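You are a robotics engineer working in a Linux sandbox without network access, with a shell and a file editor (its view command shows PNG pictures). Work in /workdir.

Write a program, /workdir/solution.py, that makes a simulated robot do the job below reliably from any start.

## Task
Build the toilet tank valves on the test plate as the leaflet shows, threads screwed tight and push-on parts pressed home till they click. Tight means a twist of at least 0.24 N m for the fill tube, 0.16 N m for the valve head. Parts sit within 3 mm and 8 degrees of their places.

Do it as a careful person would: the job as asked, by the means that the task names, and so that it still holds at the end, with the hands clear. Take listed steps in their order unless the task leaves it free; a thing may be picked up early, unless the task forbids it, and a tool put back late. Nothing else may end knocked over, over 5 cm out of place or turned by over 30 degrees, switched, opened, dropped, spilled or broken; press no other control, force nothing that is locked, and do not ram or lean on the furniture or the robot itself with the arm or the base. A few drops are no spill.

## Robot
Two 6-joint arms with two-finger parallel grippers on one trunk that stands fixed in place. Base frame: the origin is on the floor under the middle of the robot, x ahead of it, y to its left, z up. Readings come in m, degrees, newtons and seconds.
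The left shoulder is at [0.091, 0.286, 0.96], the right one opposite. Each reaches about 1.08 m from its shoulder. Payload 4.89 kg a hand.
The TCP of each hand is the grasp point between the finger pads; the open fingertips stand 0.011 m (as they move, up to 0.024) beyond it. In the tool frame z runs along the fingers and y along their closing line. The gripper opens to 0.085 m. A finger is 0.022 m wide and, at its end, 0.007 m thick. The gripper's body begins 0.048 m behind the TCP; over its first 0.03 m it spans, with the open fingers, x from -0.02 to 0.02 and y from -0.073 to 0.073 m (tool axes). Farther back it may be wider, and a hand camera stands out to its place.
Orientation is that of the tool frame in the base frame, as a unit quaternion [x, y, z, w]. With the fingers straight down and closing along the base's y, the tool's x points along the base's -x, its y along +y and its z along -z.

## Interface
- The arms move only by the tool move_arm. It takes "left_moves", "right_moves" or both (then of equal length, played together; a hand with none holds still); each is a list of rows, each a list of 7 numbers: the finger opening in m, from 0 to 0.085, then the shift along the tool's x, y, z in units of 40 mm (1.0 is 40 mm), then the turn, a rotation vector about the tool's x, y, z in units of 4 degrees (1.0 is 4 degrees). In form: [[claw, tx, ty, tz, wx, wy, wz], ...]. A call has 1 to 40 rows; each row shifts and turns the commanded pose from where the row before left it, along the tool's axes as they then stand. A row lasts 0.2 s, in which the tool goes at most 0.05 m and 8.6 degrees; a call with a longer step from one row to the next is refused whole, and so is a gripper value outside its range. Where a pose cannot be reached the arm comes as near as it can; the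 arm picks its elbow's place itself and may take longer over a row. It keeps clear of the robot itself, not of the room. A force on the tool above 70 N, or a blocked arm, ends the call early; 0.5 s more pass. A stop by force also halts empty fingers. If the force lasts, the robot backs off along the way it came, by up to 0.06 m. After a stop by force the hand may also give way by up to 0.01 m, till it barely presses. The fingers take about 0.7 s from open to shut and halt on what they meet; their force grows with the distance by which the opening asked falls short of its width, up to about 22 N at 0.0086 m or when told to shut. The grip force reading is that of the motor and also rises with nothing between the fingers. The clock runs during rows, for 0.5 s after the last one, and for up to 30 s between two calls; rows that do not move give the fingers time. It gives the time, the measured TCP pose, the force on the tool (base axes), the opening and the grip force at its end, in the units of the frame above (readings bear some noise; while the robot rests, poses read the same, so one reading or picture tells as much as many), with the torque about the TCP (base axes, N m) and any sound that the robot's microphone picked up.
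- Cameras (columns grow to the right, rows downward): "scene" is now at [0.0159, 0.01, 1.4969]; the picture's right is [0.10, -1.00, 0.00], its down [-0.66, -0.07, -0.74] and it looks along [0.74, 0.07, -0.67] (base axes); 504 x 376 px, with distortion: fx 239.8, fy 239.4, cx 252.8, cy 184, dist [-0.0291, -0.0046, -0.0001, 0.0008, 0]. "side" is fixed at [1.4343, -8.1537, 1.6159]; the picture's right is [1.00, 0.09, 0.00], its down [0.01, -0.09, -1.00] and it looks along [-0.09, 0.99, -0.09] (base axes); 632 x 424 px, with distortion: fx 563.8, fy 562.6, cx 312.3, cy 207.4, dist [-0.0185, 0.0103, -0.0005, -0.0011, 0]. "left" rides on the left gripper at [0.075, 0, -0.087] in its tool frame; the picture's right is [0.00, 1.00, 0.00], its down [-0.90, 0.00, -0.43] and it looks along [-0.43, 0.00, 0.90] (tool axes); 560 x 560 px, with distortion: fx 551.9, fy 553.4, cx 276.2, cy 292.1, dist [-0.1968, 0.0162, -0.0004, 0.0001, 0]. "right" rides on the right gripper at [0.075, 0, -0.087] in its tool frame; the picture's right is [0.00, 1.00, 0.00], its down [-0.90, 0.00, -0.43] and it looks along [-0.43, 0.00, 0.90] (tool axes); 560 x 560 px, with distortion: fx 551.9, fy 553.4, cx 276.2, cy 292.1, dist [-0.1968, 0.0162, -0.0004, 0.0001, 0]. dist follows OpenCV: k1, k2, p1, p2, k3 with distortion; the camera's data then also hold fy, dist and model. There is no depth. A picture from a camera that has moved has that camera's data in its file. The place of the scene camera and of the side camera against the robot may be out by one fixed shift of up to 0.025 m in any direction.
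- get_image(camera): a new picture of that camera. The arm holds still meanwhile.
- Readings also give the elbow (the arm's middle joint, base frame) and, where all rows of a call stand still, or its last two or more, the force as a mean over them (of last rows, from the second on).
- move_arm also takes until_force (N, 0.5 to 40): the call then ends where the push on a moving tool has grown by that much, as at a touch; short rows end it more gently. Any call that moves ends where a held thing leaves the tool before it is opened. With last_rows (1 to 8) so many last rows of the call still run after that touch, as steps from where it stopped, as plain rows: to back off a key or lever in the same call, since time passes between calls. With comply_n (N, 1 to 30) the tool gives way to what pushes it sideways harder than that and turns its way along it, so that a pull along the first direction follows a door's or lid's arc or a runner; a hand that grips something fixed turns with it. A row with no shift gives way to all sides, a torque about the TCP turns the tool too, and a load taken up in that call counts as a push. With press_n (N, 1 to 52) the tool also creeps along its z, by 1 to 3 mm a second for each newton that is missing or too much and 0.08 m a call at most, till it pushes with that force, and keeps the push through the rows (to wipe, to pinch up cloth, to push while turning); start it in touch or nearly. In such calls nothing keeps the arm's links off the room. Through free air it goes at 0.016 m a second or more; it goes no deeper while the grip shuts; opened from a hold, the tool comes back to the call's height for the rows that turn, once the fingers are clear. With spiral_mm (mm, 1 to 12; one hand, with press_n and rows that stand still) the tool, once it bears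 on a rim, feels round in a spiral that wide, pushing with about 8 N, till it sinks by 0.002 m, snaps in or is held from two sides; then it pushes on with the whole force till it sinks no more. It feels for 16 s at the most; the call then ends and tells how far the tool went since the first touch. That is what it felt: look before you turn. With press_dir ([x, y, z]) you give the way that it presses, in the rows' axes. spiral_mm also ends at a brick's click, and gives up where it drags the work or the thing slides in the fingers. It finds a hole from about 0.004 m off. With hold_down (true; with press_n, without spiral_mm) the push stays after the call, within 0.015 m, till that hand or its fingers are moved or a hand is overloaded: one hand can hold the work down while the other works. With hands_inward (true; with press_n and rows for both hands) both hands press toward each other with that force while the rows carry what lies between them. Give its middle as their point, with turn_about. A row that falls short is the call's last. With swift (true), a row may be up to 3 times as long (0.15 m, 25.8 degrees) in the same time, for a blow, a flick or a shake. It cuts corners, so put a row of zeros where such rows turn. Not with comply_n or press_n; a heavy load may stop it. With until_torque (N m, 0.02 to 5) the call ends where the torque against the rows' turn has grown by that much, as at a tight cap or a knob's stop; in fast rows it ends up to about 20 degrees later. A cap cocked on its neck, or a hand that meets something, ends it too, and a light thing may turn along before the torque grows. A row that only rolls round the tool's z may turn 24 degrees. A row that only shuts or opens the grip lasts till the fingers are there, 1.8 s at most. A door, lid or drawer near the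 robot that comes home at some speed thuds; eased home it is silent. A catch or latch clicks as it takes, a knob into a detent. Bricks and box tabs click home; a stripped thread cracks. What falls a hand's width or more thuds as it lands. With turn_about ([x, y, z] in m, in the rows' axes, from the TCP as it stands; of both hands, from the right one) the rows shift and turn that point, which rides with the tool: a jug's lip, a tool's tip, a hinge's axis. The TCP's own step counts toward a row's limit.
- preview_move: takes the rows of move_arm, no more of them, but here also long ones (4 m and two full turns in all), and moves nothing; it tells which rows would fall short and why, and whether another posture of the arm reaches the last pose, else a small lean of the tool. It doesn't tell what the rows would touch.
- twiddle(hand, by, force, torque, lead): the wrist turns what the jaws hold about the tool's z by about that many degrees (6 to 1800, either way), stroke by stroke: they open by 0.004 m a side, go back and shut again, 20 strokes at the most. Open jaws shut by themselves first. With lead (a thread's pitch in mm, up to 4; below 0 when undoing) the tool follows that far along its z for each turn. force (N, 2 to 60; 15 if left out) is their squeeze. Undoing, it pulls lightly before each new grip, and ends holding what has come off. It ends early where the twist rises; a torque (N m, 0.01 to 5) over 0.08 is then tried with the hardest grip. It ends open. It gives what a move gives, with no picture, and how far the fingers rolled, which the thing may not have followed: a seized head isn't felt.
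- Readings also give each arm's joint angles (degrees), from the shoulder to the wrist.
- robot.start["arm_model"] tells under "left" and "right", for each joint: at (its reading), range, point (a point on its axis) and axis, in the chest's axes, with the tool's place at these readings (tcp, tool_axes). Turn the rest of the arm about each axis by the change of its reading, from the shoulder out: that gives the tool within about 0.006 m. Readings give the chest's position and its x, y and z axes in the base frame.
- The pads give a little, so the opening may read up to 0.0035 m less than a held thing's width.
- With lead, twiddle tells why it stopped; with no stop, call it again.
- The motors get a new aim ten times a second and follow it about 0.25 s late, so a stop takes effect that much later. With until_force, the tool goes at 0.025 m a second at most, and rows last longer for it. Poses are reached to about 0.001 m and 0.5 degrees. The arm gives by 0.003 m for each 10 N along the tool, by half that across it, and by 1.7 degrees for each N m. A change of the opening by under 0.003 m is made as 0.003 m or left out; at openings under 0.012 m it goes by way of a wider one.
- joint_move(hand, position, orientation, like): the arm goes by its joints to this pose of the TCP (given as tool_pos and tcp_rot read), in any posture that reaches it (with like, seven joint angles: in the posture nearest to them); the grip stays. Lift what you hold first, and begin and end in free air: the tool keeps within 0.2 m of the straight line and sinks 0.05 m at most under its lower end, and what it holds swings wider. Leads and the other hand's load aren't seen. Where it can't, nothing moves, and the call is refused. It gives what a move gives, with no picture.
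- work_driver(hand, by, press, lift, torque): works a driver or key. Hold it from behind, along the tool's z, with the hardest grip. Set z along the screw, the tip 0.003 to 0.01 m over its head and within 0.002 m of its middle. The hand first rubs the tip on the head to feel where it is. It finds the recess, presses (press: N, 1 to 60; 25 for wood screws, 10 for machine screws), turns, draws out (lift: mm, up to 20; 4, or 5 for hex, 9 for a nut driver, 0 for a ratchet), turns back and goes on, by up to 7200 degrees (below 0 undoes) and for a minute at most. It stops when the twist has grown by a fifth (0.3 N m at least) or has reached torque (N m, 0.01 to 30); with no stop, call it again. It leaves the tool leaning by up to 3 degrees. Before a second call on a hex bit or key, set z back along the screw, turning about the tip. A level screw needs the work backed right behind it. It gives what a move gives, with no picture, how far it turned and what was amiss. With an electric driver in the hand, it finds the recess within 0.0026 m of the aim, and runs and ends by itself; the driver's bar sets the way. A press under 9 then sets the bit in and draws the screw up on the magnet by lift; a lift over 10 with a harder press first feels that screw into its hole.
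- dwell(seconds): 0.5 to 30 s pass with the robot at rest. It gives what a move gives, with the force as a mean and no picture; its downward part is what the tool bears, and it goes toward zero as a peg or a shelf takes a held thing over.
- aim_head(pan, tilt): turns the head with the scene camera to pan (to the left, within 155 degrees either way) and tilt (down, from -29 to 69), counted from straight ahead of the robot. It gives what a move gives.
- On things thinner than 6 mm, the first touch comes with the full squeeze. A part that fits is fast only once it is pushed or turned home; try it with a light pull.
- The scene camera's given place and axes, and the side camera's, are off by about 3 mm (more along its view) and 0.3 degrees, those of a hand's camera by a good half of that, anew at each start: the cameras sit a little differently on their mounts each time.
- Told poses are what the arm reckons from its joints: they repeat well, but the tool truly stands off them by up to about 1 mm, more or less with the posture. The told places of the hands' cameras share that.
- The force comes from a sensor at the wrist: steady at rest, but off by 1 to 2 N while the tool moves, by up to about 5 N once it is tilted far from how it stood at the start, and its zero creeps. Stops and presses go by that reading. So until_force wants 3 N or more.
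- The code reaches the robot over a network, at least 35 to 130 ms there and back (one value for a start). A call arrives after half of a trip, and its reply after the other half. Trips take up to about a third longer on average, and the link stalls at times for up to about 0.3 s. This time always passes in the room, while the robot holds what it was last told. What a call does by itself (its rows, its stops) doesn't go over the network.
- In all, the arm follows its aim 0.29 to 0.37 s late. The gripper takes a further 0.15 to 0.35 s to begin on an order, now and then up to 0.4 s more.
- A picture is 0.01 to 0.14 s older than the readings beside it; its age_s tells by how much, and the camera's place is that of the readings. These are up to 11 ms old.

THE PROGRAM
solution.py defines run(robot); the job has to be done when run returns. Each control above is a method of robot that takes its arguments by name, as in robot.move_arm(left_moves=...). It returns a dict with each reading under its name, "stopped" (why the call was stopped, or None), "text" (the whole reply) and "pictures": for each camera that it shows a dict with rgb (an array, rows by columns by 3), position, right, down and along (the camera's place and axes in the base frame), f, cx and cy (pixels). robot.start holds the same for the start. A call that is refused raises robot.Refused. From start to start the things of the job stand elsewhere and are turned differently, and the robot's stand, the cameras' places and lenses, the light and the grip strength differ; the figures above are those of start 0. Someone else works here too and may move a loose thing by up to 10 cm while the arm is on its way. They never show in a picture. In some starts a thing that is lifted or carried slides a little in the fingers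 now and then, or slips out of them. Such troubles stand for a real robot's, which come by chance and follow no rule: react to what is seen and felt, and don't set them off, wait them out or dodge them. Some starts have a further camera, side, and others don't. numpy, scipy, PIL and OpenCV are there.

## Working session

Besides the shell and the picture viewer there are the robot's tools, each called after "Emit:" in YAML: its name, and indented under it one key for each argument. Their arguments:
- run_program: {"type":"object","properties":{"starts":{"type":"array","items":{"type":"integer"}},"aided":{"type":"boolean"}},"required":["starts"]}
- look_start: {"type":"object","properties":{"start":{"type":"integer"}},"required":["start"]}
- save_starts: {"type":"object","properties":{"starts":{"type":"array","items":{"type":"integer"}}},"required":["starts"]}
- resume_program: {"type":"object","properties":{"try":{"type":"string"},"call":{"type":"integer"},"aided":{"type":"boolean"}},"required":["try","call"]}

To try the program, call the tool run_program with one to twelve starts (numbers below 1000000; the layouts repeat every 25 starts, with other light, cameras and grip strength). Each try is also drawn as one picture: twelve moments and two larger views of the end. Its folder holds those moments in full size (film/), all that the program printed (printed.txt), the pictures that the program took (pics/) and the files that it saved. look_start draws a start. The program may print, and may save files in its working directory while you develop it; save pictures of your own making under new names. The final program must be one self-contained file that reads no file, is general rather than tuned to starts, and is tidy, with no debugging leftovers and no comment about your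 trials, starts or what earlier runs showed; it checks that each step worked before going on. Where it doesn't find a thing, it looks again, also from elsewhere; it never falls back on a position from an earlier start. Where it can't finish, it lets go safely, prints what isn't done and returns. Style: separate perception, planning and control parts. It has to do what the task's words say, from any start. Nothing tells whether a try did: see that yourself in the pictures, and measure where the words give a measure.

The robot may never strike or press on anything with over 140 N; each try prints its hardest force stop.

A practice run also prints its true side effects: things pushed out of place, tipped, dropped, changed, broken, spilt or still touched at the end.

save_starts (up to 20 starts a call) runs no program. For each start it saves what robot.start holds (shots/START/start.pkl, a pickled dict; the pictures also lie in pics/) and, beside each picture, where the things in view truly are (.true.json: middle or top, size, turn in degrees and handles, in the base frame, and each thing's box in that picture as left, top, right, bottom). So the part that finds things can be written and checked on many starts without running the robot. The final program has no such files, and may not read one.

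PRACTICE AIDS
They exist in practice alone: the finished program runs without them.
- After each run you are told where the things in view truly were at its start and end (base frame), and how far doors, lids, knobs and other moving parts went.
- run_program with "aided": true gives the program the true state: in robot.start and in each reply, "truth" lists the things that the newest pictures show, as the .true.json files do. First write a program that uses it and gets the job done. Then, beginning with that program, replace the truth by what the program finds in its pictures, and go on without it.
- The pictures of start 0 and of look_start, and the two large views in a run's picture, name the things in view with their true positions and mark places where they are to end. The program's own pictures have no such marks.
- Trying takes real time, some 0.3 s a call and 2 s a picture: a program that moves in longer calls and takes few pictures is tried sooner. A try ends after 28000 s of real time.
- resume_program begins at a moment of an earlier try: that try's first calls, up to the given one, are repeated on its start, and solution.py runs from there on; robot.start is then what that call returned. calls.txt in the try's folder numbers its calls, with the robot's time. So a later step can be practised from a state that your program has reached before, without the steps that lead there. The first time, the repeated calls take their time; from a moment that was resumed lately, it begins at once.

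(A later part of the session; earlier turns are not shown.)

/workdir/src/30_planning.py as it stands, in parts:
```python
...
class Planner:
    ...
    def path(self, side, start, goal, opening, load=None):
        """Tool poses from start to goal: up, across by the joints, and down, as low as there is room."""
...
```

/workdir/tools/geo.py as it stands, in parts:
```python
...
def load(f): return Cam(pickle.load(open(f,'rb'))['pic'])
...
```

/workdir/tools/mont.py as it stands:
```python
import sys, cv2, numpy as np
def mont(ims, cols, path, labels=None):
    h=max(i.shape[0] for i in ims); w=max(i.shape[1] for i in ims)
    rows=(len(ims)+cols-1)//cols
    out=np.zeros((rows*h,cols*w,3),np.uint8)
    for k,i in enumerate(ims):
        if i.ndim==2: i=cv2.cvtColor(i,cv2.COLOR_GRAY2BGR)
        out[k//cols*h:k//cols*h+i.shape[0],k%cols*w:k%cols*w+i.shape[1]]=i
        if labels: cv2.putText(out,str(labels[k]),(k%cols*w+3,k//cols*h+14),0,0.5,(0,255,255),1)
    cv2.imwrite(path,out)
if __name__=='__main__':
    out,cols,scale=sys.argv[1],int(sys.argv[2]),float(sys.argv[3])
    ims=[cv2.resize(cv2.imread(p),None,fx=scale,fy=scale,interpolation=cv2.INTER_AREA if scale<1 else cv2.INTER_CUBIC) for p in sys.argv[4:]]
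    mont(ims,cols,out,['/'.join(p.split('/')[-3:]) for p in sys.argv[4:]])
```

Emit:
run_program:
  starts: [1,5,7,9,10,11,12,16]
  aided: true

```text
start 1: the program ran to its end; ended at 446 s after 244 calls; force stops 0; side effects: none; picture: runs/013_start1/film.png
truly, at the start (base frame, m): shank gasket middle [0.706, 0.108, 0.745], turned -75.0 degrees; float cup middle [0.745, 0.243, 0.764], turned -99.0 degrees; valve seal middle [0.615, 0.069, 0.746], turned 75.0 degrees; flush seal middle [0.851, -0.262, 0.745], turned -79.0 degrees; flush canister middle [0.694, 0.001, 0.782], turned -39.0 degrees; fill tube middle [0.658, 0.385, 0.756], turned 72.0 degrees; valve head middle [0.765, 0.337, 0.753], turned 125.0 degrees; valve cap middle [0.997, 0.368, 0.751], turned -49.0 degrees; guide post middle [0.87, 0.3, 0.81], turned -90.0 degrees; stop knob middle [0.657, -0.301, 0.749], turned 162.0 degrees; overflow tube middle [0.87, 0.23, 0.808], turned -90.0 degrees
truly, at the end (base frame, m): shank gasket middle [0.82, 0.076, 0.771], turned -70.0 degrees; float cup middle [0.821, 0.078, 0.8], turned -110.0 degrees; valve seal middle [0.824, 0.087, 0.835], turned 123.0 degrees; flush seal middle [0.82, -0.036, 0.777], turned -65.0 degrees; flush canister middle [0.819, -0.035, 0.825], turned -45.0 degrees; fill tube middle [1.334, 0.292, 0.731], turned 116.0 degrees; valve head middle [0.817, 0.059, 0.837], turned 104.0 degrees; valve cap middle [0.824, 0.089, 0.848], turned -64.0 degrees; guide post middle [0.82, -0.035, 0.835], turned -102.0 degrees; stop knob middle [0.82, -0.035, 0.895], turned -179.0 degrees; overflow tube middle [0.82, -0.12, 0.833], turned -117.0 degrees
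, 14.3] Tz -0.03 w 0.0267 39.7  ['heard: snap']
   pressed 16 True 0.0006
   MOVED fill tube seen at fitted stop knob [ 0.541  0.162 -0.015] tilt 116
   MOVED float cup seen at fitted stop knob [ 0.001  0.003 -0.012] tilt 0
   MOVED valve head seen at fitted stop knob [-0.003 -0.016 -0.075] tilt 0
   MOVED valve seal seen at fitted stop knob [ 0.007  0.007 -0.087] tilt 80
   MOVED valve cap seen at fitted stop knob [ 0.001  0.021 -0.077] tilt 42
   MOVED fill tube seen at close overflow tube [ 0.541  0.162 -0.015] tilt 116
   MOVED float cup seen at close overflow tube [ 0.001  0.003 -0.012] tilt 0
   MOVED valve head seen at close overflow tube [-0.003 -0.016 -0.075] tilt 0
   MOVED valve seal seen at close overflow tube [ 0.007  0.007 -0.087] tilt 80
   MOVED valve cap seen at close overflow tube [ 0.001  0.021 -0.077] tilt 42
== overflow tube left 10 True
   MOVED fill tube seen at hover overflow tube [ 0.541  0.162 -0.015] tilt 116
   MOVED float cup seen at hover overflow tube [ 0.001  0.003 -0.012] tilt 0
   MOVED valve head seen at hover overflow tube [-0.003 -0.016 -0.075] tilt 0
   MOVED valve seal seen at hover overflow tube [ 0.007  0.007 -0.087] tilt 80
   MOVED valve cap seen at hover overflow tube [ 0.001  0.021 -0.077] tilt 42
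   MOVED fill tube seen at lifted overflow tube [ 0.541  0.162 -0.015] tilt 116
   MOVED float cup seen at lifted overflow tube [ 0.001  0.003 -0.012] tilt 0
   MOVED valve head seen at lifted overflow tube [-0.003 -0.016 -0.075] tilt 0
   MOVED valve seal seen at lifted overflow tube [ 0.007  0.007 -0.087] tilt 80
   MOVED valve cap seen at lifted overflow tube [ 0.001  0.021 -0.077] tilt 42
   MOVED fill tube seen at over overflow tube [ 0.541  0.162 -0.015] tilt 116
   MOVED float cup seen at over overflow tube [ 0.001  0.003 -0.012] tilt 0
   MOVED valve head seen at over overflow tube [-0.003 -0.016 -0.075] tilt 0
   MOVED valve seal seen at over overflow tube [ 0.007  0.007 -0.087] tilt 80
   MOVED valve cap seen at over overflow tube [ 0.001  0.021 -0.077] tilt 42
   touch 0.0155 [-0.3  0.1  1.2]
   pressed 24 False 0.0153
   MOVED fill tube seen at fitted overflow tube [ 0.541  0.162 -0.015] tilt 116
   MOVED float cup seen at fitted overflow tube [ 0.001  0.003 -0.012] tilt 0
   MOVED valve head seen at fitted overflow tube [-0.003 -0.016 -0.075] tilt 0
   MOVED valve seal seen at fitted overflow tube [ 0.007  0.007 -0.087] tilt 80
   MOVED valve cap seen at fitted overflow tube [ 0.001  0.021 -0.077] tilt 42

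start 5: the program ran to its end; ended at 451 s after 249 calls; force stops 0; side effects: none; picture: runs/013_start5/film.png
truly, at the start (base frame, m): shank gasket middle [0.7, 0.372, 0.745], turned -130.0 degrees; float cup middle [0.799, 0.347, 0.764], turned 48.0 degrees; valve seal middle [0.802, 0.138, 0.746], turned 156.0 degrees; flush seal middle [0.708, -0.112, 0.745], turned 75.0 degrees; flush canister middle [0.758, 0.028, 0.782], turned 176.0 degrees; fill tube middle [0.69, 0.151, 0.756], turned 109.0 degrees; valve head middle [1.026, 0.4, 0.753], turned -14.0 degrees; valve cap middle [0.837, 0.232, 0.751], turned -153.0 degrees; guide post middle [0.92, 0.25, 0.81], turned -90.0 degrees; stop knob middle [0.984, -0.15, 0.749], turned 156.0 degrees; overflow tube middle [0.92, 0.18, 0.808], turned -90.0 degrees
truly, at the end (base frame, m): shank gasket middle [0.869, 0.025, 0.771], turned -155.0 degrees; float cup middle [0.87, 0.024, 0.8], turned 11.0 degrees; valve seal middle [0.869, 0.026, 0.856], turned 150.0 degrees; flush seal middle [0.869, -0.086, 0.777], turned 80.0 degrees; flush canister middle [0.87, -0.084, 0.825], turned 159.0 degrees; fill tube middle [1.005, 0.048, 0.756], turned -43.0 degrees; valve head middle [0.869, 0.019, 0.837], turned -26.0 degrees; valve cap middle [0.871, 0.03, 0.857], turned -171.0 degrees; guide post middle [0.87, -0.085, 0.835], turned -96.0 degrees; stop knob middle [0.87, -0.085, 0.895], turned 157.0 degrees; overflow tube middle [0.84, -0.199, 0.827], turned -114.0 degrees
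] tilt 0
   MOVED valve head seen at fitted stop knob [-0.001 -0.006 -0.075] tilt 0
   MOVED valve seal seen at fitted stop knob [-0.001  0.001 -0.071] tilt 0
   MOVED valve cap seen at fitted stop knob [ 0.005  0.006 -0.07 ] tilt 20
   MOVED fill tube seen at close overflow tube [ 0.086  0.069 -0.016] tilt 93
   MOVED float cup seen at close overflow tube [ 0.    -0.001 -0.012] tilt 0
   MOVED valve head seen at close overflow tube [-0.001 -0.006 -0.075] tilt 0
   MOVED valve seal seen at close overflow tube [-0.001  0.001 -0.071] tilt 0
   MOVED valve cap seen at close overflow tube [ 0.005  0.006 -0.07 ] tilt 20
== overflow tube left 30 True
   MOVED fill tube seen at hover overflow tube [ 0.086  0.069 -0.016] tilt 93
   MOVED float cup seen at hover overflow tube [ 0.    -0.001 -0.012] tilt 0
   MOVED valve head seen at hover overflow tube [-0.001 -0.006 -0.075] tilt 0
   MOVED valve seal seen at hover overflow tube [-0.001  0.001 -0.071] tilt 0
   MOVED valve cap seen at hover overflow tube [ 0.005  0.006 -0.07 ] tilt 20
   MOVED fill tube seen at lifted overflow tube [ 0.086  0.069 -0.016] tilt 93
   MOVED float cup seen at lifted overflow tube [ 0.    -0.001 -0.012] tilt 0
   MOVED valve head seen at lifted overflow tube [-0.001 -0.006 -0.075] tilt 0
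   MOVED valve seal seen at lifted overflow tube [-0.001  0.001 -0.071] tilt 0
   MOVED valve cap seen at lifted overflow tube [ 0.005  0.006 -0.07 ] tilt 20
   MOVED fill tube seen at over overflow tube [ 0.086  0.069 -0.016] tilt 93
   MOVED float cup seen at over overflow tube [ 0.    -0.001 -0.012] tilt 0
   MOVED valve head seen at over overflow tube [-0.001 -0.006 -0.075] tilt 0
   MOVED valve seal seen at over overflow tube [-0.001  0.001 -0.071] tilt 0
   MOVED valve cap seen at over overflow tube [ 0.005  0.006 -0.07 ] tilt 20
   SLIP over overflow tube tool [ 0.0008  0.0024 -0.0001] world [ 0.0011  0.0022 -0.0004] angle 2.0 [-0.497 -0.055 -0.866] [-0.496 -0.019 -0.868]
   touch 0.0150 [1.  0.6 1.8]
   pressed 24 False 0.0151
   MOVED fill tube seen at fitted overflow tube [ 0.086  0.069 -0.016] tilt 93
   MOVED float cup seen at fitted overflow tube [ 0.    -0.001 -0.012] tilt 0
   MOVED valve head seen at fitted overflow tube [-0.001 -0.006 -0.075] tilt 0
   MOVED valve seal seen at fitted overflow tube [-0.001  0.001 -0.071] tilt 0
   MOVED valve cap seen at fitted overflow tube [ 0.005  0.006 -0.07 ] tilt 20
   MOVED overflow tube seen at fitted overflow tube [-0.014  0.008  0.009] tilt 42

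start 7: the program ran to its end; ended at 532 s after 281 calls; force stops 0; side effects: none; picture: runs/013_start7/film.png
truly, at the start (base frame, m): shank gasket middle [0.693, 0.348, 0.745], turned -128.0 degrees; float cup middle [0.706, 0.226, 0.764], turned -90.0 degrees; valve seal middle [0.945, 0.052, 0.746], turned 126.0 degrees; flush seal middle [0.778, -0.307, 0.745], turned -28.0 degrees; flush canister middle [0.916, -0.055, 0.782], turned 174.0 degrees; fill tube middle [0.821, 0.104, 0.756], turned -91.0 degrees; valve head middle [0.652, -0.054, 0.753], turned -50.0 degrees; valve cap middle [0.685, 0.035, 0.751], turned -62.0 degrees; guide post middle [0.87, 0.25, 0.81], turned -90.0 degrees; stop knob middle [0.918, -0.353, 0.749], turned -75.0 degrees; overflow tube middle [0.87, 0.18, 0.808], turned -90.0 degrees
truly, at the end (base frame, m): shank gasket middle [0.82, 0.025, 0.771], turned 135.0 degrees; float cup middle [0.82, 0.023, 0.8], turned -104.0 degrees; valve seal middle [0.823, 0.104, 0.771], turned -160.0 degrees; flush seal middle [0.78, -0.307, 0.745], turned -32.0 degrees; flush canister middle [0.82, -0.085, 0.816], turned 143.0 degrees; fill tube middle [0.778, 0.121, 0.756], turned -83.0 degrees; valve head middle [0.821, 0.091, 0.781], turned 15.0 degrees; valve cap middle [0.823, 0.104, 0.772], turned 26.0 degrees; guide post middle [0.82, -0.085, 0.835], turned -114.0 degrees; stop knob middle [0.82, -0.085, 0.895], turned -57.0 degrees; overflow tube middle [0.82, -0.17, 0.832], turned -114.0 degrees
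ead seen at close overflow tube [-0.009  0.063 -0.11 ] tilt 126
   MOVED valve seal seen at close overflow tube [ 0.008  0.081 -0.146] tilt 126
   MOVED valve cap seen at close overflow tube [-0.005  0.075 -0.137] tilt 126
   MOVED flush seal seen at close overflow tube [-0.04  -0.222 -0.032] tilt 0
   MOVED flush canister seen at close overflow tube [ 0.     0.    -0.009] tilt 0
== overflow tube left 20 True
   MOVED float cup seen at hover overflow tube [ 0.    -0.002 -0.012] tilt 0
   MOVED valve head seen at hover overflow tube [-0.009  0.063 -0.11 ] tilt 126
   MOVED valve seal seen at hover overflow tube [ 0.008  0.081 -0.146] tilt 126
   MOVED valve cap seen at hover overflow tube [-0.005  0.075 -0.137] tilt 126
   MOVED flush seal seen at hover overflow tube [-0.04  -0.222 -0.032] tilt 0
   MOVED flush canister seen at hover overflow tube [ 0.     0.    -0.009] tilt 0
   MOVED float cup seen at lifted overflow tube [ 0.    -0.002 -0.012] tilt 0
   MOVED valve head seen at lifted overflow tube [-0.009  0.063 -0.11 ] tilt 126
   MOVED valve seal seen at lifted overflow tube [ 0.008  0.081 -0.146] tilt 126
   MOVED valve cap seen at lifted overflow tube [-0.005  0.075 -0.137] tilt 126
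   MOVED flush seal seen at lifted overflow tube [-0.04  -0.222 -0.032] tilt 0
   MOVED flush canister seen at lifted overflow tube [ 0.     0.    -0.009] tilt 0
   MOVED float cup seen at over overflow tube [ 0.    -0.002 -0.012] tilt 0
   MOVED valve head seen at over overflow tube [-0.009  0.063 -0.11 ] tilt 126
   MOVED valve seal seen at over overflow tube [ 0.008  0.081 -0.146] tilt 126
   MOVED valve cap seen at over overflow tube [-0.005  0.075 -0.137] tilt 126
   MOVED flush seal seen at over overflow tube [-0.04  -0.222 -0.032] tilt 0
   MOVED flush canister seen at over overflow tube [ 0.     0.    -0.009] tilt 0
   touch 0.0004 [ 1.2 -0.2  0.8]
  #275 519s l 4 {'press_n': 20} [0.8165, -0.1681, 0.8891] F [-3.0, 2.1, 19.0] Tz 0.02 w 0.0273 25.8  ['heard: snap']
   pressed 20 True -0.0009
   MOVED float cup seen at fitted overflow tube [ 0.    -0.002 -0.012] tilt 0
   MOVED valve head seen at fitted overflow tube [-0.009  0.063 -0.11 ] tilt 126
   MOVED valve seal seen at fitted overflow tube [ 0.008  0.081 -0.146] tilt 126
   MOVED valve cap seen at fitted overflow tube [-0.005  0.075 -0.137] tilt 126
   MOVED flush seal seen at fitted overflow tube [-0.04  -0.222 -0.032] tilt 0
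   MOVED flush canister seen at fitted overflow tube [ 0.     0.    -0.009] tilt 0

start 9: the program crashed; ended at 246 s after 123 calls; force stops 0; side effects: none; picture: runs/013_start9/film.png
truly, at the start (base frame, m): shank gasket middle [0.69, -0.221, 0.745], turned -127.0 degrees; float cup middle [0.699, 0.352, 0.764], turned -94.0 degrees; valve seal middle [0.689, -0.161, 0.746], turned -105.0 degrees; flush seal middle [0.692, -0.318, 0.745], turned -153.0 degrees; flush canister middle [0.932, -0.358, 0.782], turned 169.0 degrees; fill tube middle [0.688, -0.054, 0.756], turned -70.0 degrees; valve head middle [0.672, 0.067, 0.753], turned 14.0 degrees; valve cap middle [0.744, 0.271, 0.751], turned 78.0 degrees; guide post middle [0.87, 0.15, 0.81], turned -90.0 degrees; stop knob middle [0.772, -0.434, 0.749], turned 168.0 degrees; overflow tube middle [0.87, 0.08, 0.808], turned -90.0 degrees
truly, at the end (base frame, m): shank gasket middle [0.82, -0.075, 0.771], turned -151.0 degrees; float cup middle [0.82, -0.076, 0.8], turned -123.0 degrees; valve seal middle [0.689, -0.162, 0.746], turned -106.0 degrees; flush canister middle [0.932, -0.358, 0.782], turned 169.0 degrees; fill tube middle [0.665, -0.105, 0.756], turned -130.0 degrees; valve head middle [0.82, -0.075, 0.837], turned 1.0 degrees; valve cap middle [0.744, 0.271, 0.751], turned 78.0 degrees; guide post middle [0.87, 0.15, 0.81], turned -90.0 degrees; overflow tube middle [0.87, 0.08, 0.808], turned -90.0 degrees; leaflet middle [1.137, -0.18, 0.873], turned -95.0 degrees
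0.    -0.001 -0.012] tilt 0
   MOVED valve head seen at lifted valve seal [ 0.     0.    -0.075] tilt 0
   SLIP lifted valve seal tool [-0.0003  0.0009  0.0493] world [ 0.0002  0.0007 -0.0493] angle 0.4 [-0.001 -0.006 -1.   ] [ 0.  0. -1.]
   MOVED fill tube seen at over valve seal [-0.112  0.022 -0.018] tilt 92
   MOVED float cup seen at over valve seal [ 0.    -0.001 -0.012] tilt 0
   MOVED valve head seen at over valve seal [ 0.     0.    -0.075] tilt 0
   SLIP over valve seal tool [ 0.1509 -0.0408  0.1928] world [-0.1315 -0.0875 -0.1915] angle 0.5 [ 0.006 -0.011 -1.   ] [-0.001 -0.006 -1.   ]
  #121 245s r 13  [0.8415, -0.0606, 1.0423] F [-0.4, -0.3, -0.3] Tz 0.01 w 0.0192 0.2  ['right hand out of reach, approached as far as the arm can: row 3 (row 3: joint 3 at its end (1 is at the shoulder); short by 0.017 m and 0.0 degrees)']
  #122 246s r 40 {'until_force': 4} [0.8418, -0.0603, 1.0447] F [-0.4, 0.4, -0.4] Tz 0.02 w 0.0192 0.1  ['right hand out of reach, approached as far as the arm can: row 2 (row 2: joint 3 at its end (1 is at the shoulder); short by 0.006 m and 0.0 degrees)']
Traceback (most recent call last):
  File "solution.py", line 840, in run
    h.line(b.shifted(-0.008*UP),0.004,until_force=4); hh=lambda: w.plate.inner(h.measured.carry(h.hold).base)[2]
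    ~~~~~~^^^^^^^^^^^^^^^^^^^^^^^^^^^^^^^^^^^^^^^^^^
  File "solution.py", line 706, in line
    return self.follow([Frame(start.origin + share * (goal.origin - start.origin),
           ~~~~~~~~~~~^^^^^^^^^^^^^^^^^^^^^^^^^^^^^^^^^^^^^^^^^^^^^^^^^^^^^^^^^^^^
  File "solution.py", line 694, in follow
    reply = self.robot.move_arm(**{self.side + "_moves": rows}, **options)
  File "solution.py", line 751, in call
    r=getattr(s._r,name)(**kw)
Refused: row 1 steps farther than a row can; nothing moved

start 10: the program ran to its end; ended at 444 s after 242 calls; force stops 0; side effects: none; picture: runs/013_start10/film.png
truly, at the start (base frame, m): shank gasket middle [0.84, 0.193, 0.745], turned -136.0 degrees; float cup middle [0.688, -0.069, 0.764], turned -135.0 degrees; valve seal middle [0.832, 0.131, 0.746], turned 159.0 degrees; flush seal middle [0.792, -0.31, 0.745], turned 3.0 degrees; flush canister middle [0.694, -0.212, 0.782], turned 56.0 degrees; fill tube middle [0.756, 0.345, 0.756], turned 80.0 degrees; valve head middle [0.729, 0.075, 0.753], turned 49.0 degrees; valve cap middle [0.755, 0.226, 0.751], turned 98.0 degrees; guide post middle [0.92, 0.25, 0.81], turned -90.0 degrees; stop knob middle [0.786, -0.11, 0.749], turned -178.0 degrees; overflow tube middle [0.92, 0.18, 0.808], turned -90.0 degrees
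truly, at the end (base frame, m): float cup middle [0.869, 0.025, 0.8], turned -123.0 degrees; flush seal middle [0.87, -0.085, 0.777], turned 20.0 degrees; flush canister middle [0.87, -0.085, 0.825], turned 62.0 degrees; fill tube middle [1.017, 0.063, 0.756], turned 42.0 degrees; valve cap middle [0.869, 0.027, 0.852], turned 87.0 degrees; guide post middle [0.87, -0.085, 0.835], turned -96.0 degrees; stop knob middle [0.87, -0.085, 0.895], turned -172.0 degrees; overflow tube middle [0.87, -0.17, 0.832], turned -126.0 degrees
n at over stop knob [ 0.097 -0.007 -0.016] tilt 93
   MOVED float cup seen at over stop knob [-0.001  0.    -0.012] tilt 0
   MOVED valve head seen at over stop knob [-0.001  0.002 -0.075] tilt 0
   MOVED valve cap seen at over stop knob [-0.001  0.002 -0.075] tilt 0
   touch 0.0016 [0.3 0.5 1.2]
  #215 390s r 4 {'press_n': 16} [0.8686, -0.0843, 0.9111] F [-2.8, -0.7, 15.9] Tz 0.04 w 0.0281 25.2  ['heard: snap']
   pressed 16 True 0.0005
   MOVED fill tube seen at fitted stop knob [ 0.097 -0.007 -0.016] tilt 93
   MOVED float cup seen at fitted stop knob [-0.001  0.    -0.012] tilt 0
   MOVED valve head seen at fitted stop knob [-0.001  0.002 -0.075] tilt 0
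   MOVED valve cap seen at fitted stop knob [-0.001  0.002 -0.075] tilt 0
   MOVED fill tube seen at close overflow tube [ 0.097 -0.007 -0.016] tilt 93
   MOVED float cup seen at close overflow tube [-0.001  0.    -0.012] tilt 0
   MOVED valve head seen at close overflow tube [-0.001  0.002 -0.075] tilt 0
   MOVED valve cap seen at close overflow tube [-0.001  0.002 -0.075] tilt 0
== overflow tube left 30 True
   MOVED fill tube seen at hover overflow tube [ 0.097 -0.007 -0.016] tilt 93
   MOVED float cup seen at hover overflow tube [-0.001  0.    -0.012] tilt 0
   MOVED valve head seen at hover overflow tube [-0.001  0.002 -0.075] tilt 0
   MOVED valve cap seen at hover overflow tube [-0.001  0.002 -0.075] tilt 0
   MOVED fill tube seen at lifted overflow tube [ 0.097 -0.007 -0.016] tilt 93
   MOVED float cup seen at lifted overflow tube [-0.001  0.    -0.012] tilt 0
   MOVED valve head seen at lifted overflow tube [-0.001  0.002 -0.075] tilt 0
   MOVED valve cap seen at lifted overflow tube [-0.001  0.002 -0.075] tilt 0
   MOVED fill tube seen at over overflow tube [ 0.097 -0.007 -0.016] tilt 93
   MOVED float cup seen at over overflow tube [-0.001  0.    -0.012] tilt 0
   MOVED valve head seen at over overflow tube [-0.001  0.002 -0.075] tilt 0
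   MOVED valve cap seen at over overflow tube [-0.001  0.002 -0.075] tilt 0
   touch 0.0003 [ 0.7 -0.4  1.1]
  #236 430s l 4 {'press_n': 20} [0.8657, -0.1665, 0.887] F [0.1, -0.4, 18.1] Tz 0.02 w 0.0276 24.9  ['heard: snap']
   pressed 20 True -0.0012
   MOVED fill tube seen at fitted overflow tube [ 0.097 -0.007 -0.016] tilt 93
   MOVED float cup seen at fitted overflow tube [-0.001  0.    -0.012] tilt 0
   MOVED valve head seen at fitted overflow tube [-0.001  0.002 -0.075] tilt 0
   MOVED valve cap seen at fitted overflow tube [-0.001  0.002 -0.075] tilt 0

start 11: the program crashed; ended at 130 s after 60 calls; force stops 0; side effects: tank fill tube is still touched; picture: runs/013_start11/film.png
truly, at the start (base frame, m): shank gasket middle [0.733, 0.101, 0.745], turned -117.0 degrees; float cup middle [0.996, 0.022, 0.764], turned 42.0 degrees; valve seal middle [0.824, 0.092, 0.746], turned -112.0 degrees; flush seal middle [0.747, -0.036, 0.745], turned 59.0 degrees; flush canister middle [0.946, -0.365, 0.782], turned 38.0 degrees; fill tube middle [0.723, 0.203, 0.756], turned -168.0 degrees; valve head middle [0.732, 0.351, 0.753], turned -100.0 degrees; valve cap middle [0.849, 0.279, 0.751], turned -159.0 degrees; guide post middle [0.92, 0.2, 0.81], turned -90.0 degrees; stop knob middle [0.879, -0.506, 0.749], turned -168.0 degrees; overflow tube middle [0.92, 0.13, 0.808], turned -90.0 degrees
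truly, at the end (base frame, m): shank gasket middle [0.87, -0.026, 0.771], turned -132.0 degrees; float cup middle [0.996, 0.022, 0.764], turned 42.0 degrees; valve seal middle [0.824, 0.092, 0.746], turned -112.0 degrees; flush seal middle [0.747, -0.036, 0.745], turned 59.0 degrees; flush canister middle [0.946, -0.365, 0.782], turned 38.0 degrees; fill tube middle [0.779, -0.021, 0.996], turned -72.0 degrees; valve cap middle [0.849, 0.279, 0.751], turned -159.0 degrees; guide post middle [0.92, 0.2, 0.81], turned -90.0 degrees; stop knob middle [0.879, -0.506, 0.749], turned -168.0 degrees; overflow tube middle [0.92, 0.13, 0.808], turned -90.0 degrees
== shank gasket right 0 True
   SLIP over shank gasket tool [-0.     -0.0007  0.0048] world [ 0.0002 -0.0006 -0.0048] angle 0.2 [-0.002 -0.002 -1.   ] [-0.002  0.001 -1.   ]
   touch 0.0002 [0.  0.1 1.5]
== fill tube right -20 True
   SLIP lifted fill tube tool [ 0.0017  0.0224 -0.0035] world [-0.0083  0.0211 -0.0005] angle 19.2 [ 0.326 -0.328 -0.887] [ 0.342  0.    -0.94 ]
Traceback (most recent call last):
  File "solution.py", line 836, in run
    h.travel(b.shifted((part.entry-part.home+0.008)*UP))
    ~~~~~~~~^^^^^^^^^^^^^^^^^^^^^^^^^^^^^^^^^^^^^^^^^^^^
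  File "solution.py", line 714, in travel
    stopped = self.follow(self.planner.path(self.side, self.tool, goal, opening, load), wait=1)
  File "solution.py", line 694, in follow
    reply = self.robot.move_arm(**{self.side + "_moves": rows}, **options)
  File "solution.py", line 751, in call
    r=getattr(s._r,name)(**kw)
Refused: row 11 steps farther than a row can; nothing moved

start 12: the program ran to its end; ended at 472 s after 244 calls; force stops 0; side effects: none; picture: runs/013_start12/film.png
truly, at the start (base frame, m): shank gasket middle [0.949, 0.099, 0.745], turned 80.0 degrees; float cup middle [0.792, 0.276, 0.764], turned 150.0 degrees; valve seal middle [0.964, 0.434, 0.746], turned 114.0 degrees; flush seal middle [0.677, -0.144, 0.745], turned 175.0 degrees; flush canister middle [0.865, -0.326, 0.782], turned -176.0 degrees; fill tube middle [0.67, 0.277, 0.756], turned -137.0 degrees; valve head middle [0.728, 0.167, 0.753], turned 86.0 degrees; valve cap middle [0.725, 0.402, 0.751], turned -124.0 degrees; guide post middle [0.87, 0.3, 0.81], turned -90.0 degrees; stop knob middle [0.759, -0.335, 0.749], turned 67.0 degrees; overflow tube middle [0.87, 0.23, 0.808], turned -90.0 degrees
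truly, at the end (base frame, m): shank gasket middle [0.82, 0.075, 0.771], turned 76.0 degrees; float cup middle [0.822, 0.075, 0.8], turned 139.0 degrees; valve seal middle [0.82, 0.074, 0.856], turned 82.0 degrees; flush seal middle [0.82, -0.035, 0.777], turned -179.0 degrees; flush canister middle [0.82, -0.035, 0.825], turned -163.0 degrees; fill tube middle [0.985, 0.051, 0.756], turned -180.0 degrees; valve head middle [0.82, 0.067, 0.837], turned 77.0 degrees; valve cap middle [0.821, 0.082, 0.856], turned -159.0 degrees; guide post middle [0.82, -0.035, 0.835], turned -114.0 degrees; stop knob middle [0.82, -0.035, 0.895], turned 91.0 degrees; overflow tube middle [0.82, -0.12, 0.832], turned -114.0 degrees
tted stop knob [ 0.232 -0.024 -0.016] tilt 93
   MOVED float cup seen at fitted stop knob [ 0.002  0.    -0.012] tilt 0
   MOVED valve head seen at fitted stop knob [ 0.    -0.008 -0.075] tilt 0
   MOVED valve seal seen at fitted stop knob [ 0.    -0.001 -0.071] tilt 0
   MOVED valve cap seen at fitted stop knob [ 0.006  0.009 -0.07 ] tilt 25
   MOVED fill tube seen at close overflow tube [ 0.232 -0.024 -0.016] tilt 93
   MOVED float cup seen at close overflow tube [ 0.002  0.    -0.012] tilt 0
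   MOVED valve head seen at close overflow tube [ 0.    -0.008 -0.075] tilt 0
   MOVED valve seal seen at close overflow tube [ 0.    -0.001 -0.071] tilt 0
   MOVED valve cap seen at close overflow tube [ 0.006  0.009 -0.07 ] tilt 25
== overflow tube left 10 True
   MOVED fill tube seen at hover overflow tube [ 0.232 -0.024 -0.016] tilt 93
   MOVED float cup seen at hover overflow tube [ 0.002  0.    -0.012] tilt 0
   MOVED valve head seen at hover overflow tube [ 0.    -0.008 -0.075] tilt 0
   MOVED valve seal seen at hover overflow tube [ 0.    -0.001 -0.071] tilt 0
   MOVED valve cap seen at hover overflow tube [ 0.006  0.009 -0.07 ] tilt 25
   MOVED fill tube seen at lifted overflow tube [ 0.232 -0.024 -0.016] tilt 93
   MOVED float cup seen at lifted overflow tube [ 0.002  0.    -0.012] tilt 0
   MOVED valve head seen at lifted overflow tube [ 0.    -0.008 -0.075] tilt 0
   MOVED valve seal seen at lifted overflow tube [ 0.    -0.001 -0.071] tilt 0
   MOVED valve cap seen at lifted overflow tube [ 0.006  0.009 -0.07 ] tilt 25
   MOVED fill tube seen at over overflow tube [ 0.232 -0.024 -0.016] tilt 93
   MOVED float cup seen at over overflow tube [ 0.002  0.    -0.012] tilt 0
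   MOVED valve head seen at over overflow tube [ 0.    -0.008 -0.075] tilt 0
   MOVED valve seal seen at over overflow tube [ 0.    -0.001 -0.071] tilt 0
   MOVED valve cap seen at over overflow tube [ 0.006  0.009 -0.07 ] tilt 25
   touch 0.0001 [-0.9  0.4  0.7]
  #238 458s l 4 {'press_n': 20} [0.8189, -0.1195, 0.89] F [-3.2, 2.0, 18.3] Tz 0.07 w 0.0271 41.0  ['heard: snap']
   pressed 20 True -0.0014
   MOVED fill tube seen at fitted overflow tube [ 0.232 -0.024 -0.016] tilt 93
   MOVED float cup seen at fitted overflow tube [ 0.002  0.    -0.012] tilt 0
   MOVED valve head seen at fitted overflow tube [ 0.    -0.008 -0.075] tilt 0
   MOVED valve seal seen at fitted overflow tube [ 0.    -0.001 -0.071] tilt 0
   MOVED valve cap seen at fitted overflow tube [ 0.006  0.009 -0.07 ] tilt 25

start 16: the program ran to its end; ended at 494 s after 251 calls; force stops 0; side effects: none; picture: runs/013_start16/film.png
truly, at the start (base frame, m): shank gasket middle [0.783, 0.386, 0.745], turned 32.0 degrees; float cup middle [0.646, -0.06, 0.764], turned -164.0 degrees; valve seal middle [0.614, 0.007, 0.746], turned 45.0 degrees; flush seal middle [0.95, -0.368, 0.745], turned 88.0 degrees; flush canister middle [0.696, -0.203, 0.782], turned 66.0 degrees; fill tube middle [0.749, 0.136, 0.756], turned -169.0 degrees; valve head middle [0.769, 0.238, 0.753], turned -159.0 degrees; valve cap middle [0.678, 0.404, 0.751], turned -53.0 degrees; guide post middle [0.87, 0.2, 0.81], turned -90.0 degrees; stop knob middle [0.657, -0.305, 0.749], turned -108.0 degrees; overflow tube middle [0.87, 0.13, 0.808], turned -90.0 degrees
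truly, at the end (base frame, m): float cup middle [0.821, -0.025, 0.8], turned -163.0 degrees; flush seal middle [0.95, -0.369, 0.745], turned 85.0 degrees; flush canister middle [0.82, -0.135, 0.816], turned 72.0 degrees; fill tube middle [0.975, 0.012, 0.756], turned 32.0 degrees; valve head middle [0.82, -0.025, 0.837], turned -178.0 degrees; valve cap middle [0.82, -0.025, 0.852], turned -87.0 degrees; guide post middle [0.82, -0.135, 0.835], turned -126.0 degrees; stop knob middle [0.82, -0.135, 0.895], turned -96.0 degrees; overflow tube middle [0.82, -0.22, 0.832], turned -120.0 degrees
32] tilt 0
   MOVED flush canister seen at close overflow tube [-0.    -0.001 -0.008] tilt 1
== overflow tube right 20 True
   MOVED fill tube seen at hover overflow tube [ 0.098  0.001 -0.016] tilt 93
   MOVED float cup seen at hover overflow tube [ 0.001 -0.    -0.012] tilt 0
   MOVED valve head seen at hover overflow tube [ 0.    -0.    -0.075] tilt 0
   MOVED valve seal seen at hover overflow tube [ 0.     0.001 -0.075] tilt 0
   MOVED valve cap seen at hover overflow tube [ 0.    -0.    -0.075] tilt 0
   MOVED flush seal seen at hover overflow tube [ 0.13  -0.234 -0.032] tilt 0
   MOVED flush canister seen at hover overflow tube [-0.    -0.001 -0.008] tilt 1
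   MOVED fill tube seen at lifted overflow tube [ 0.098  0.001 -0.016] tilt 93
   MOVED float cup seen at lifted overflow tube [ 0.001 -0.    -0.012] tilt 0
   MOVED valve head seen at lifted overflow tube [ 0.    -0.    -0.075] tilt 0
   MOVED valve seal seen at lifted overflow tube [ 0.     0.001 -0.075] tilt 0
   MOVED valve cap seen at lifted overflow tube [ 0.    -0.    -0.075] tilt 0
   MOVED flush seal seen at lifted overflow tube [ 0.13  -0.234 -0.032] tilt 0
   MOVED flush canister seen at lifted overflow tube [-0.    -0.001 -0.008] tilt 1
   MOVED fill tube seen at over overflow tube [ 0.098  0.001 -0.016] tilt 93
   MOVED float cup seen at over overflow tube [ 0.001 -0.    -0.012] tilt 0
   MOVED valve head seen at over overflow tube [ 0.    -0.    -0.075] tilt 0
   MOVED valve seal seen at over overflow tube [ 0.     0.001 -0.075] tilt 0
   MOVED valve cap seen at over overflow tube [ 0.    -0.    -0.075] tilt 0
   MOVED flush seal seen at over overflow tube [ 0.13  -0.234 -0.032] tilt 0
   MOVED flush canister seen at over overflow tube [-0.    -0.001 -0.008] tilt 1
   touch 0.0000 [ 1.5 -1.1  0.6]
  #245 482s r 4 {'press_n': 20} [0.8162, -0.2197, 0.8884] F [-3.3, -2.7, 19.3] Tz 0.1 w 0.0272 25.9  ['heard: snap']
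   pressed 20 True -0.0011
   MOVED fill tube seen at fitted overflow tube [ 0.098  0.001 -0.016] tilt 93
   MOVED float cup seen at fitted overflow tube [ 0.001 -0.    -0.012] tilt 0
   MOVED valve head seen at fitted overflow tube [ 0.    -0.    -0.075] tilt 0
   MOVED valve seal seen at fitted overflow tube [ 0.     0.001 -0.075] tilt 0
   MOVED valve cap seen at fitted overflow tube [ 0.    -0.    -0.075] tilt 0
   MOVED flush seal seen at fitted overflow tube [ 0.13  -0.234 -0.032] tilt 0
   MOVED flush canister seen at fitted overflow tube [-0.    -0.001 -0.008] tilt 1
```

```bash
cd /workdir; for s in 1 5 7 9 10 12 16; do echo "--- $s"; sed -n '/== fill tube/,/== float/p' runs/013_start$s/printed.txt | cut -c1-210 | head -9; done; echo; grep -hE "SLIP|LOST|NOW|TROUB" runs/013_start*/printed.txt | grep -v "fill tube" | cut -c1-170
```

```text
--- 1
== fill tube left 60 True
   SLIP lifted fill tube tool [-0.0321 -0.0589 -0.0158] world [ 0.0669  0.0159 -0.0036] angle 61.8 [-0.464  0.874 -0.143] [-0.866  0.    -0.5  ]
   SLIP over fill tube tool [-0.0432  0.0232  0.0469] world [ 0.0542 -0.0229  0.0337] angle 60.8 [ 0.193  0.524 -0.83 ] [-0.464  0.874 -0.143]
   touch -0.0086 [0.4 0.1 0.7]
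  #66 144s l 0 {'by': 720, 'force': 20, 'torque': 0.32, 'lead': 2} [0.8195, 0.0745, 0.9] F [-0.2, 0.2, 0.4] Tz 0.02 w 0.0 31.6 the jaws are shut, and hold nothing ['fingers rolled: 0.0', 'strokes: 0']
   MOVED fill tube seen at fitted fill tube [ 0.541  0.162 -0.015] tilt 116
   MOVED fill tube seen at close float cup [ 0.541  0.162 -0.015] tilt 116
== float cup left 45 True
--- 5
== fill tube left 30 True
   SLIP lifted fill tube tool [-0.0005  0.0127 -0.0015] world [-0.0126 -0.0027  0.    ] angle 11.1 [-0.493 -0.193 -0.848] [-0.5    0.    -0.866]
   SLIP over fill tube tool [-0.0121  0.0012  0.0069] world [ 0.0136 -0.0032 -0.0001] angle 12.3 [-0.297 -0.195 -0.935] [-0.493 -0.193 -0.848]
   touch 0.0229 [-0.1  0.6  1.7]
  #66 140s l 0 {'by': 720, 'force': 20, 'torque': 0.32, 'lead': 2} [0.8706, 0.0251, 0.9013] F [-0.8, 0.0, 0.6] Tz 0.02 w 0.0 33.1 the jaws are shut, and hold nothing ['fingers rolled: 0.0', 'strokes: 0']
   MOVED fill tube seen at fitted fill tube [ 0.086  0.069 -0.016] tilt 93
   MOVED fill tube seen at close float cup [ 0.086  0.069 -0.016] tilt 93
== float cup left 45 True
--- 7
== fill tube left 100 False
   LOST lifted fill tube 0.0 {'name': 'fill tube', 'centre': [0.804, 0.104, 0.756], 'size': [0.036, 0.036, 0.135], 'yaw': -91.0, 'tilt': 92, 'foot_top_z': [0.728, 0.783]}
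   NOW {'name': 'fill tube', 'centre': [0.804, 0.104, 0.756], 'size': [0.036, 0.036, 0.135], 'yaw': -91.0, 'tilt': 92, 'foot_top_z': [0.728, 0.783]} plate frame [-0.016  0.174 -0.01 ]
== fill tube left 70 True
   LOST lifted fill tube 0.0 {'name': 'fill tube', 'centre': [0.804, 0.105, 0.756], 'size': [0.036, 0.036, 0.135], 'yaw': -91.0, 'tilt': 92, 'foot_top_z': [0.728, 0.783]}
   NOW {'name': 'fill tube', 'centre': [0.804, 0.105, 0.756], 'size': [0.036, 0.036, 0.135], 'yaw': -91.0, 'tilt': 92, 'foot_top_z': [0.728, 0.783]} plate frame [-0.016  0.175 -0.01 ]
== fill tube left 70 True
   LOST lifted fill tube 0.0 {'name': 'fill tube', 'centre': [0.791, 0.107, 0.756], 'size': [0.036, 0.036, 0.135], 'yaw': -90.0, 'tilt': 92, 'foot_top_z': [0.728, 0.783]}
   NOW {'name': 'fill tube', 'centre': [0.791, 0.107, 0.756], 'size': [0.036, 0.036, 0.135], 'yaw': -90.0, 'tilt': 92, 'foot_top_z': [0.728, 0.783]} plate frame [-0.029  0.177 -0.01 ]
--- 9
== fill tube right 60 True
   SLIP lifted fill tube tool [-0.0004 -0.0066  0.0006] world [-0.0062 -0.0023 -0.0005] angle 6.0 [-0.861  0.104 -0.497] [-0.866  0.    -0.5  ]
   SLIP over fill tube tool [-0.0035 -0.0001  0.0066] world [ 0.0071  0.0022 -0.0003] angle 6.2 [-0.803  0.098 -0.588] [-0.861  0.104 -0.497]
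   touch 0.0217 [4.  0.2 2.9]
  #66 139s r 0 {'by': 720, 'force': 20, 'torque': 0.32, 'lead': 2} [0.8207, -0.075, 0.9005] F [-0.4, -0.3, 0.2] Tz 0.03 w 0.0 28.2 the jaws are shut, and hold nothing ['fingers rolled: 0.0', 'strokes: 0']
   MOVED fill tube seen at fitted fill tube [-0.113  0.027 -0.016] tilt 93
   MOVED fill tube seen at close float cup [-0.113  0.027 -0.016] tilt 93
== float cup left 45 True
--- 10
== fill tube left 70 True
   SLIP lifted fill tube tool [-0.0016 -0.0146  0.0004] world [ 0.0146 -0.0012 -0.0005] angle 12.0 [-0.918  0.208 -0.338] [-0.94   0.    -0.342]
   SLIP over fill tube tool [-0.0054  0.002   0.0132] world [ 0.0141 -0.0027  0.0009] angle 12.2 [-0.829  0.182 -0.529] [-0.918  0.208 -0.338]
   touch 0.0219 [ 1.3 -1.2 -0.2]
  #66 140s l 0 {'by': 720, 'force': 20, 'torque': 0.32, 'lead': 2} [0.8708, 0.0244, 0.9006] F [0.2, 0.3, -0.1] Tz 0.03 w 0.0 14.0 the jaws are shut, and hold nothing ['fingers rolled: 0.0', 'strokes: 0']
   MOVED fill tube seen at fitted fill tube [ 0.097 -0.007 -0.016] tilt 93
   MOVED fill tube seen at close float cup [ 0.097 -0.007 -0.016] tilt 93
== float cup left 45 True
--- 12
== fill tube left 30 True
   SLIP lifted fill tube tool [-0.0014 -0.0105 -0.0001] world [-0.0077  0.0072 -0.001 ] angle 9.0 [-0.487  0.157 -0.859] [-0.5    0.    -0.866]
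   SLIP over fill tube tool [-0.0097 -0.0002  0.0056] world [ 0.0106 -0.0037 -0.0001] angle 9.8 [-0.332  0.156 -0.93 ] [-0.487  0.157 -0.859]
   touch 0.0226 [-0.6 -0.5  1. ]
  #65 137s l 0 {'by': 720, 'force': 20, 'torque': 0.32, 'lead': 2} [0.8195, 0.0749, 0.9009] F [0.1, 0.2, 0.7] Tz 0.03 w 0.0 32.1 the jaws are shut, and hold nothing ['fingers rolled: 0.0', 'strokes: 0']
   MOVED fill tube seen at fitted fill tube [ 0.232 -0.024 -0.016] tilt 93
   MOVED fill tube seen at close float cup [ 0.232 -0.024 -0.016] tilt 93
== float cup right 45 True
--- 16
== fill tube left 40 True
   SLIP lifted fill tube tool [-0.001  -0.0152 -0.0004] world [-0.0038  0.0147 -0.0008] angle 13.0 [-0.628  0.225 -0.745] [-0.643  0.    -0.766]
   SLIP over fill tube tool [-0.0131 -0.0001  0.0091] world [ 0.0143 -0.0069  0.0014] angle 13.9 [-0.426  0.226 -0.876] [-0.628  0.225 -0.745]
   touch 0.0220 [-0.6  0.7  2. ]
  #72 161s r 0 {'by': 720, 'force': 20, 'torque': 0.32, 'lead': 2} [0.82, -0.0249, 0.9004] F [0.9, -0.3, 0.7] Tz 0.01 w 0.0 18.6 the jaws are shut, and hold nothing ['fingers rolled: 0.0', 'strokes: 0']
   MOVED fill tube seen at fitted fill tube [ 0.098  0.001 -0.016] tilt 93
   MOVED fill tube seen at close float cup [ 0.098  0.001 -0.016] tilt 93
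== float cup right 45 True

   SLIP over valve head tool [-0.0004 -0.0005 -0.0044] world [ 0.0002 -0.0006  0.0044] angle 0.3 [-0.006  0.001 -1.   ] [-0.002  0.004 -1.   ]
   SLIP over guide post tool [-0.0001 -0.0002  0.0026] world [ 0.     -0.0002 -0.0026] angle 0.1 [ 0.002  0.002 -1.   ] [ 0.     0.002 -1.   ]
   SLIP over valve seal tool [-0.0007 -0.0001  0.0003] world [ 0.0007 -0.0004 -0.0002] angle 2.2 [-0.082 -0.019 -0.996] [-0.117 -0.002 -0.993]
   SLIP over shank gasket tool [-0.     -0.0007  0.0048] world [ 0.0002 -0.0006 -0.0048] angle 0.2 [-0.002 -0.002 -1.   ] [-0.002  0.001 -1.   ]
   SLIP lifted flush seal tool [ 0.0015 -0.0003  0.0286] world [-0.0013 -0.0003 -0.0286] angle 0.5 [-0.006 -0.006 -1.   ] [ 0.  0. -1.]
   SLIP over flush seal tool [-0.0515 -0.2627  0.0547] world [ 0.1305 -0.2338 -0.0543] angle 0.4 [-0.01  0.   -1.  ] [-0.006 -0.006 -1.   ]
   SLIP over overflow tube tool [ 0.0008  0.0024 -0.0001] world [ 0.0011  0.0022 -0.0004] angle 2.0 [-0.497 -0.055 -0.866] [-0.496 -0.019 -0.868]
   SLIP lifted flush seal tool [-0.0006 -0.0003  0.0305] world [ 0.0007 -0.0004 -0.0305] angle 0.3 [-0.004 -0.002 -1.   ] [ 0.  0. -1.]
   SLIP over flush seal tool [ 0.1056 -0.1997  0.0542] world [-0.0394 -0.2226 -0.0536] angle 0.4 [ 0.002 -0.002 -1.   ] [-0.004 -0.002 -1.   ]
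   SLIP lifted valve seal tool [-0.0003  0.0009  0.0493] world [ 0.0002  0.0007 -0.0493] angle 0.4 [-0.001 -0.006 -1.   ] [ 0.  0. -1.]
   SLIP over valve seal tool [ 0.1509 -0.0408  0.1928] world [-0.1315 -0.0875 -0.1915] angle 0.5 [ 0.006 -0.011 -1.   ] [-0.001 -0.006 -1.   ]
```

```bash
cd /workdir; cat > tools/pick.py <<'E'
import glob,pickle,cv2,sys,os
sys.path.insert(0,'tools')
from mont import mont
cols,sc=int(sys.argv[1]),float(sys.argv[2]); ims=[];lb=[]
for a in sys.argv[3:]:
    run,tag=a.split(':')
    for f in sorted(glob.glob('runs/%s/v*.pkl'%run)):
        d=pickle.load(open(f,'rb'))
        if tag in d['tag'] and d['side']!='scene':
            ims.append(cv2.resize(cv2.imread(f[:-3]+'png')[::-1,::-1],None,fx=sc,fy=sc,interpolation=cv2.INTER_AREA)); lb.append(run[-2:]+f[-8:-4]+' '+d['tag'])
            if os.environ.get('V'): r=d['read']; s=d['side']; print(lb[-1],s,r[s+'_tool_pos'],r[s+'_width'],r[s+'_gripper_force'])
mont(ims,cols,'tmp/m.png',lb)
E
V=1 python tools/pick.py 5 0.55 "013_start7:flush seal" "013_start16:flush seal" "013_start9:valve seal"; grep -E "== (flush|valve) seal" runs/013_start*/printed.txt; grep -n "" runs/013_start16/calls.txt | sed -n '150,160p' | cut -c1-250
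```

```text
t7v186 close flush seal right [0.7447, -0.3072, 0.9078] 0.0853 0.2
t7v188 hover flush seal right [0.7784, -0.3068, 0.7959] 0.074 0.0
t7v193 lifted flush seal right [0.7792, -0.3066, 0.7953] 0.0559 0.1
t7v195 over flush seal right [0.8189, -0.0842, 0.8489] 0.0529 0.1
t7v201 fitted flush seal right [0.7486, -0.1006, 0.903] 0.0848 0.0
16v156 close flush seal right [0.9159, -0.3681, 0.9086] 0.0848 0.1
16v158 hover flush seal right [0.9506, -0.3685, 0.7965] 0.0739 0.0
16v163 lifted flush seal right [0.9512, -0.3685, 0.7934] 0.0529 0.1
16v165 over flush seal right [0.8203, -0.1346, 0.8477] 0.0529 0.1
16v171 fitted flush seal right [0.7487, -0.1509, 0.9045] 0.0851 0.0
t9v111 close valve seal right [0.6557, -0.1687, 0.9089] 0.0852 0.0
t9v113 hover valve seal right [0.6887, -0.1627, 0.7972] 0.0405 0.0
t9v118 lifted valve seal right [0.6887, -0.1625, 0.8188] 0.0192 0.1
t9v120 over valve seal right [0.8207, -0.0745, 1.0103] 0.0192 0.0
runs/013_start1/printed.txt:== valve seal left 0 True
runs/013_start1/printed.txt:== flush seal right 0 True
runs/013_start10/printed.txt:== valve seal left 8 True
runs/013_start10/printed.txt:== flush seal right 0 True
runs/013_start12/printed.txt:== valve seal left 0 True
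runs/013_start12/printed.txt:== flush seal right 0 True
runs/013_start16/printed.txt:== valve seal right 0 True
runs/013_start16/printed.txt:== flush seal right 0 True
runs/013_start5/printed.txt:== valve seal left 8 True
runs/013_start5/printed.txt:== flush seal right 0 True
runs/013_start7/printed.txt:== valve seal left 13 True
runs/013_start7/printed.txt:== flush seal right 0 True
runs/013_start9/printed.txt:== valve seal right 0 True
150:150 309.1 s move_arm
151:151 310.8 s move_arm
152:152 313.7 s move_arm
153:153 313.8 s get_image
154:154 318.2 s move_arm
155:155 323.4 s move_arm
156:156 323.5 s get_image
157:157 325.4 s move_arm
158:158 325.4 s get_image
159:159 326.5 s move_arm
160:160 328.2 s move_arm
```

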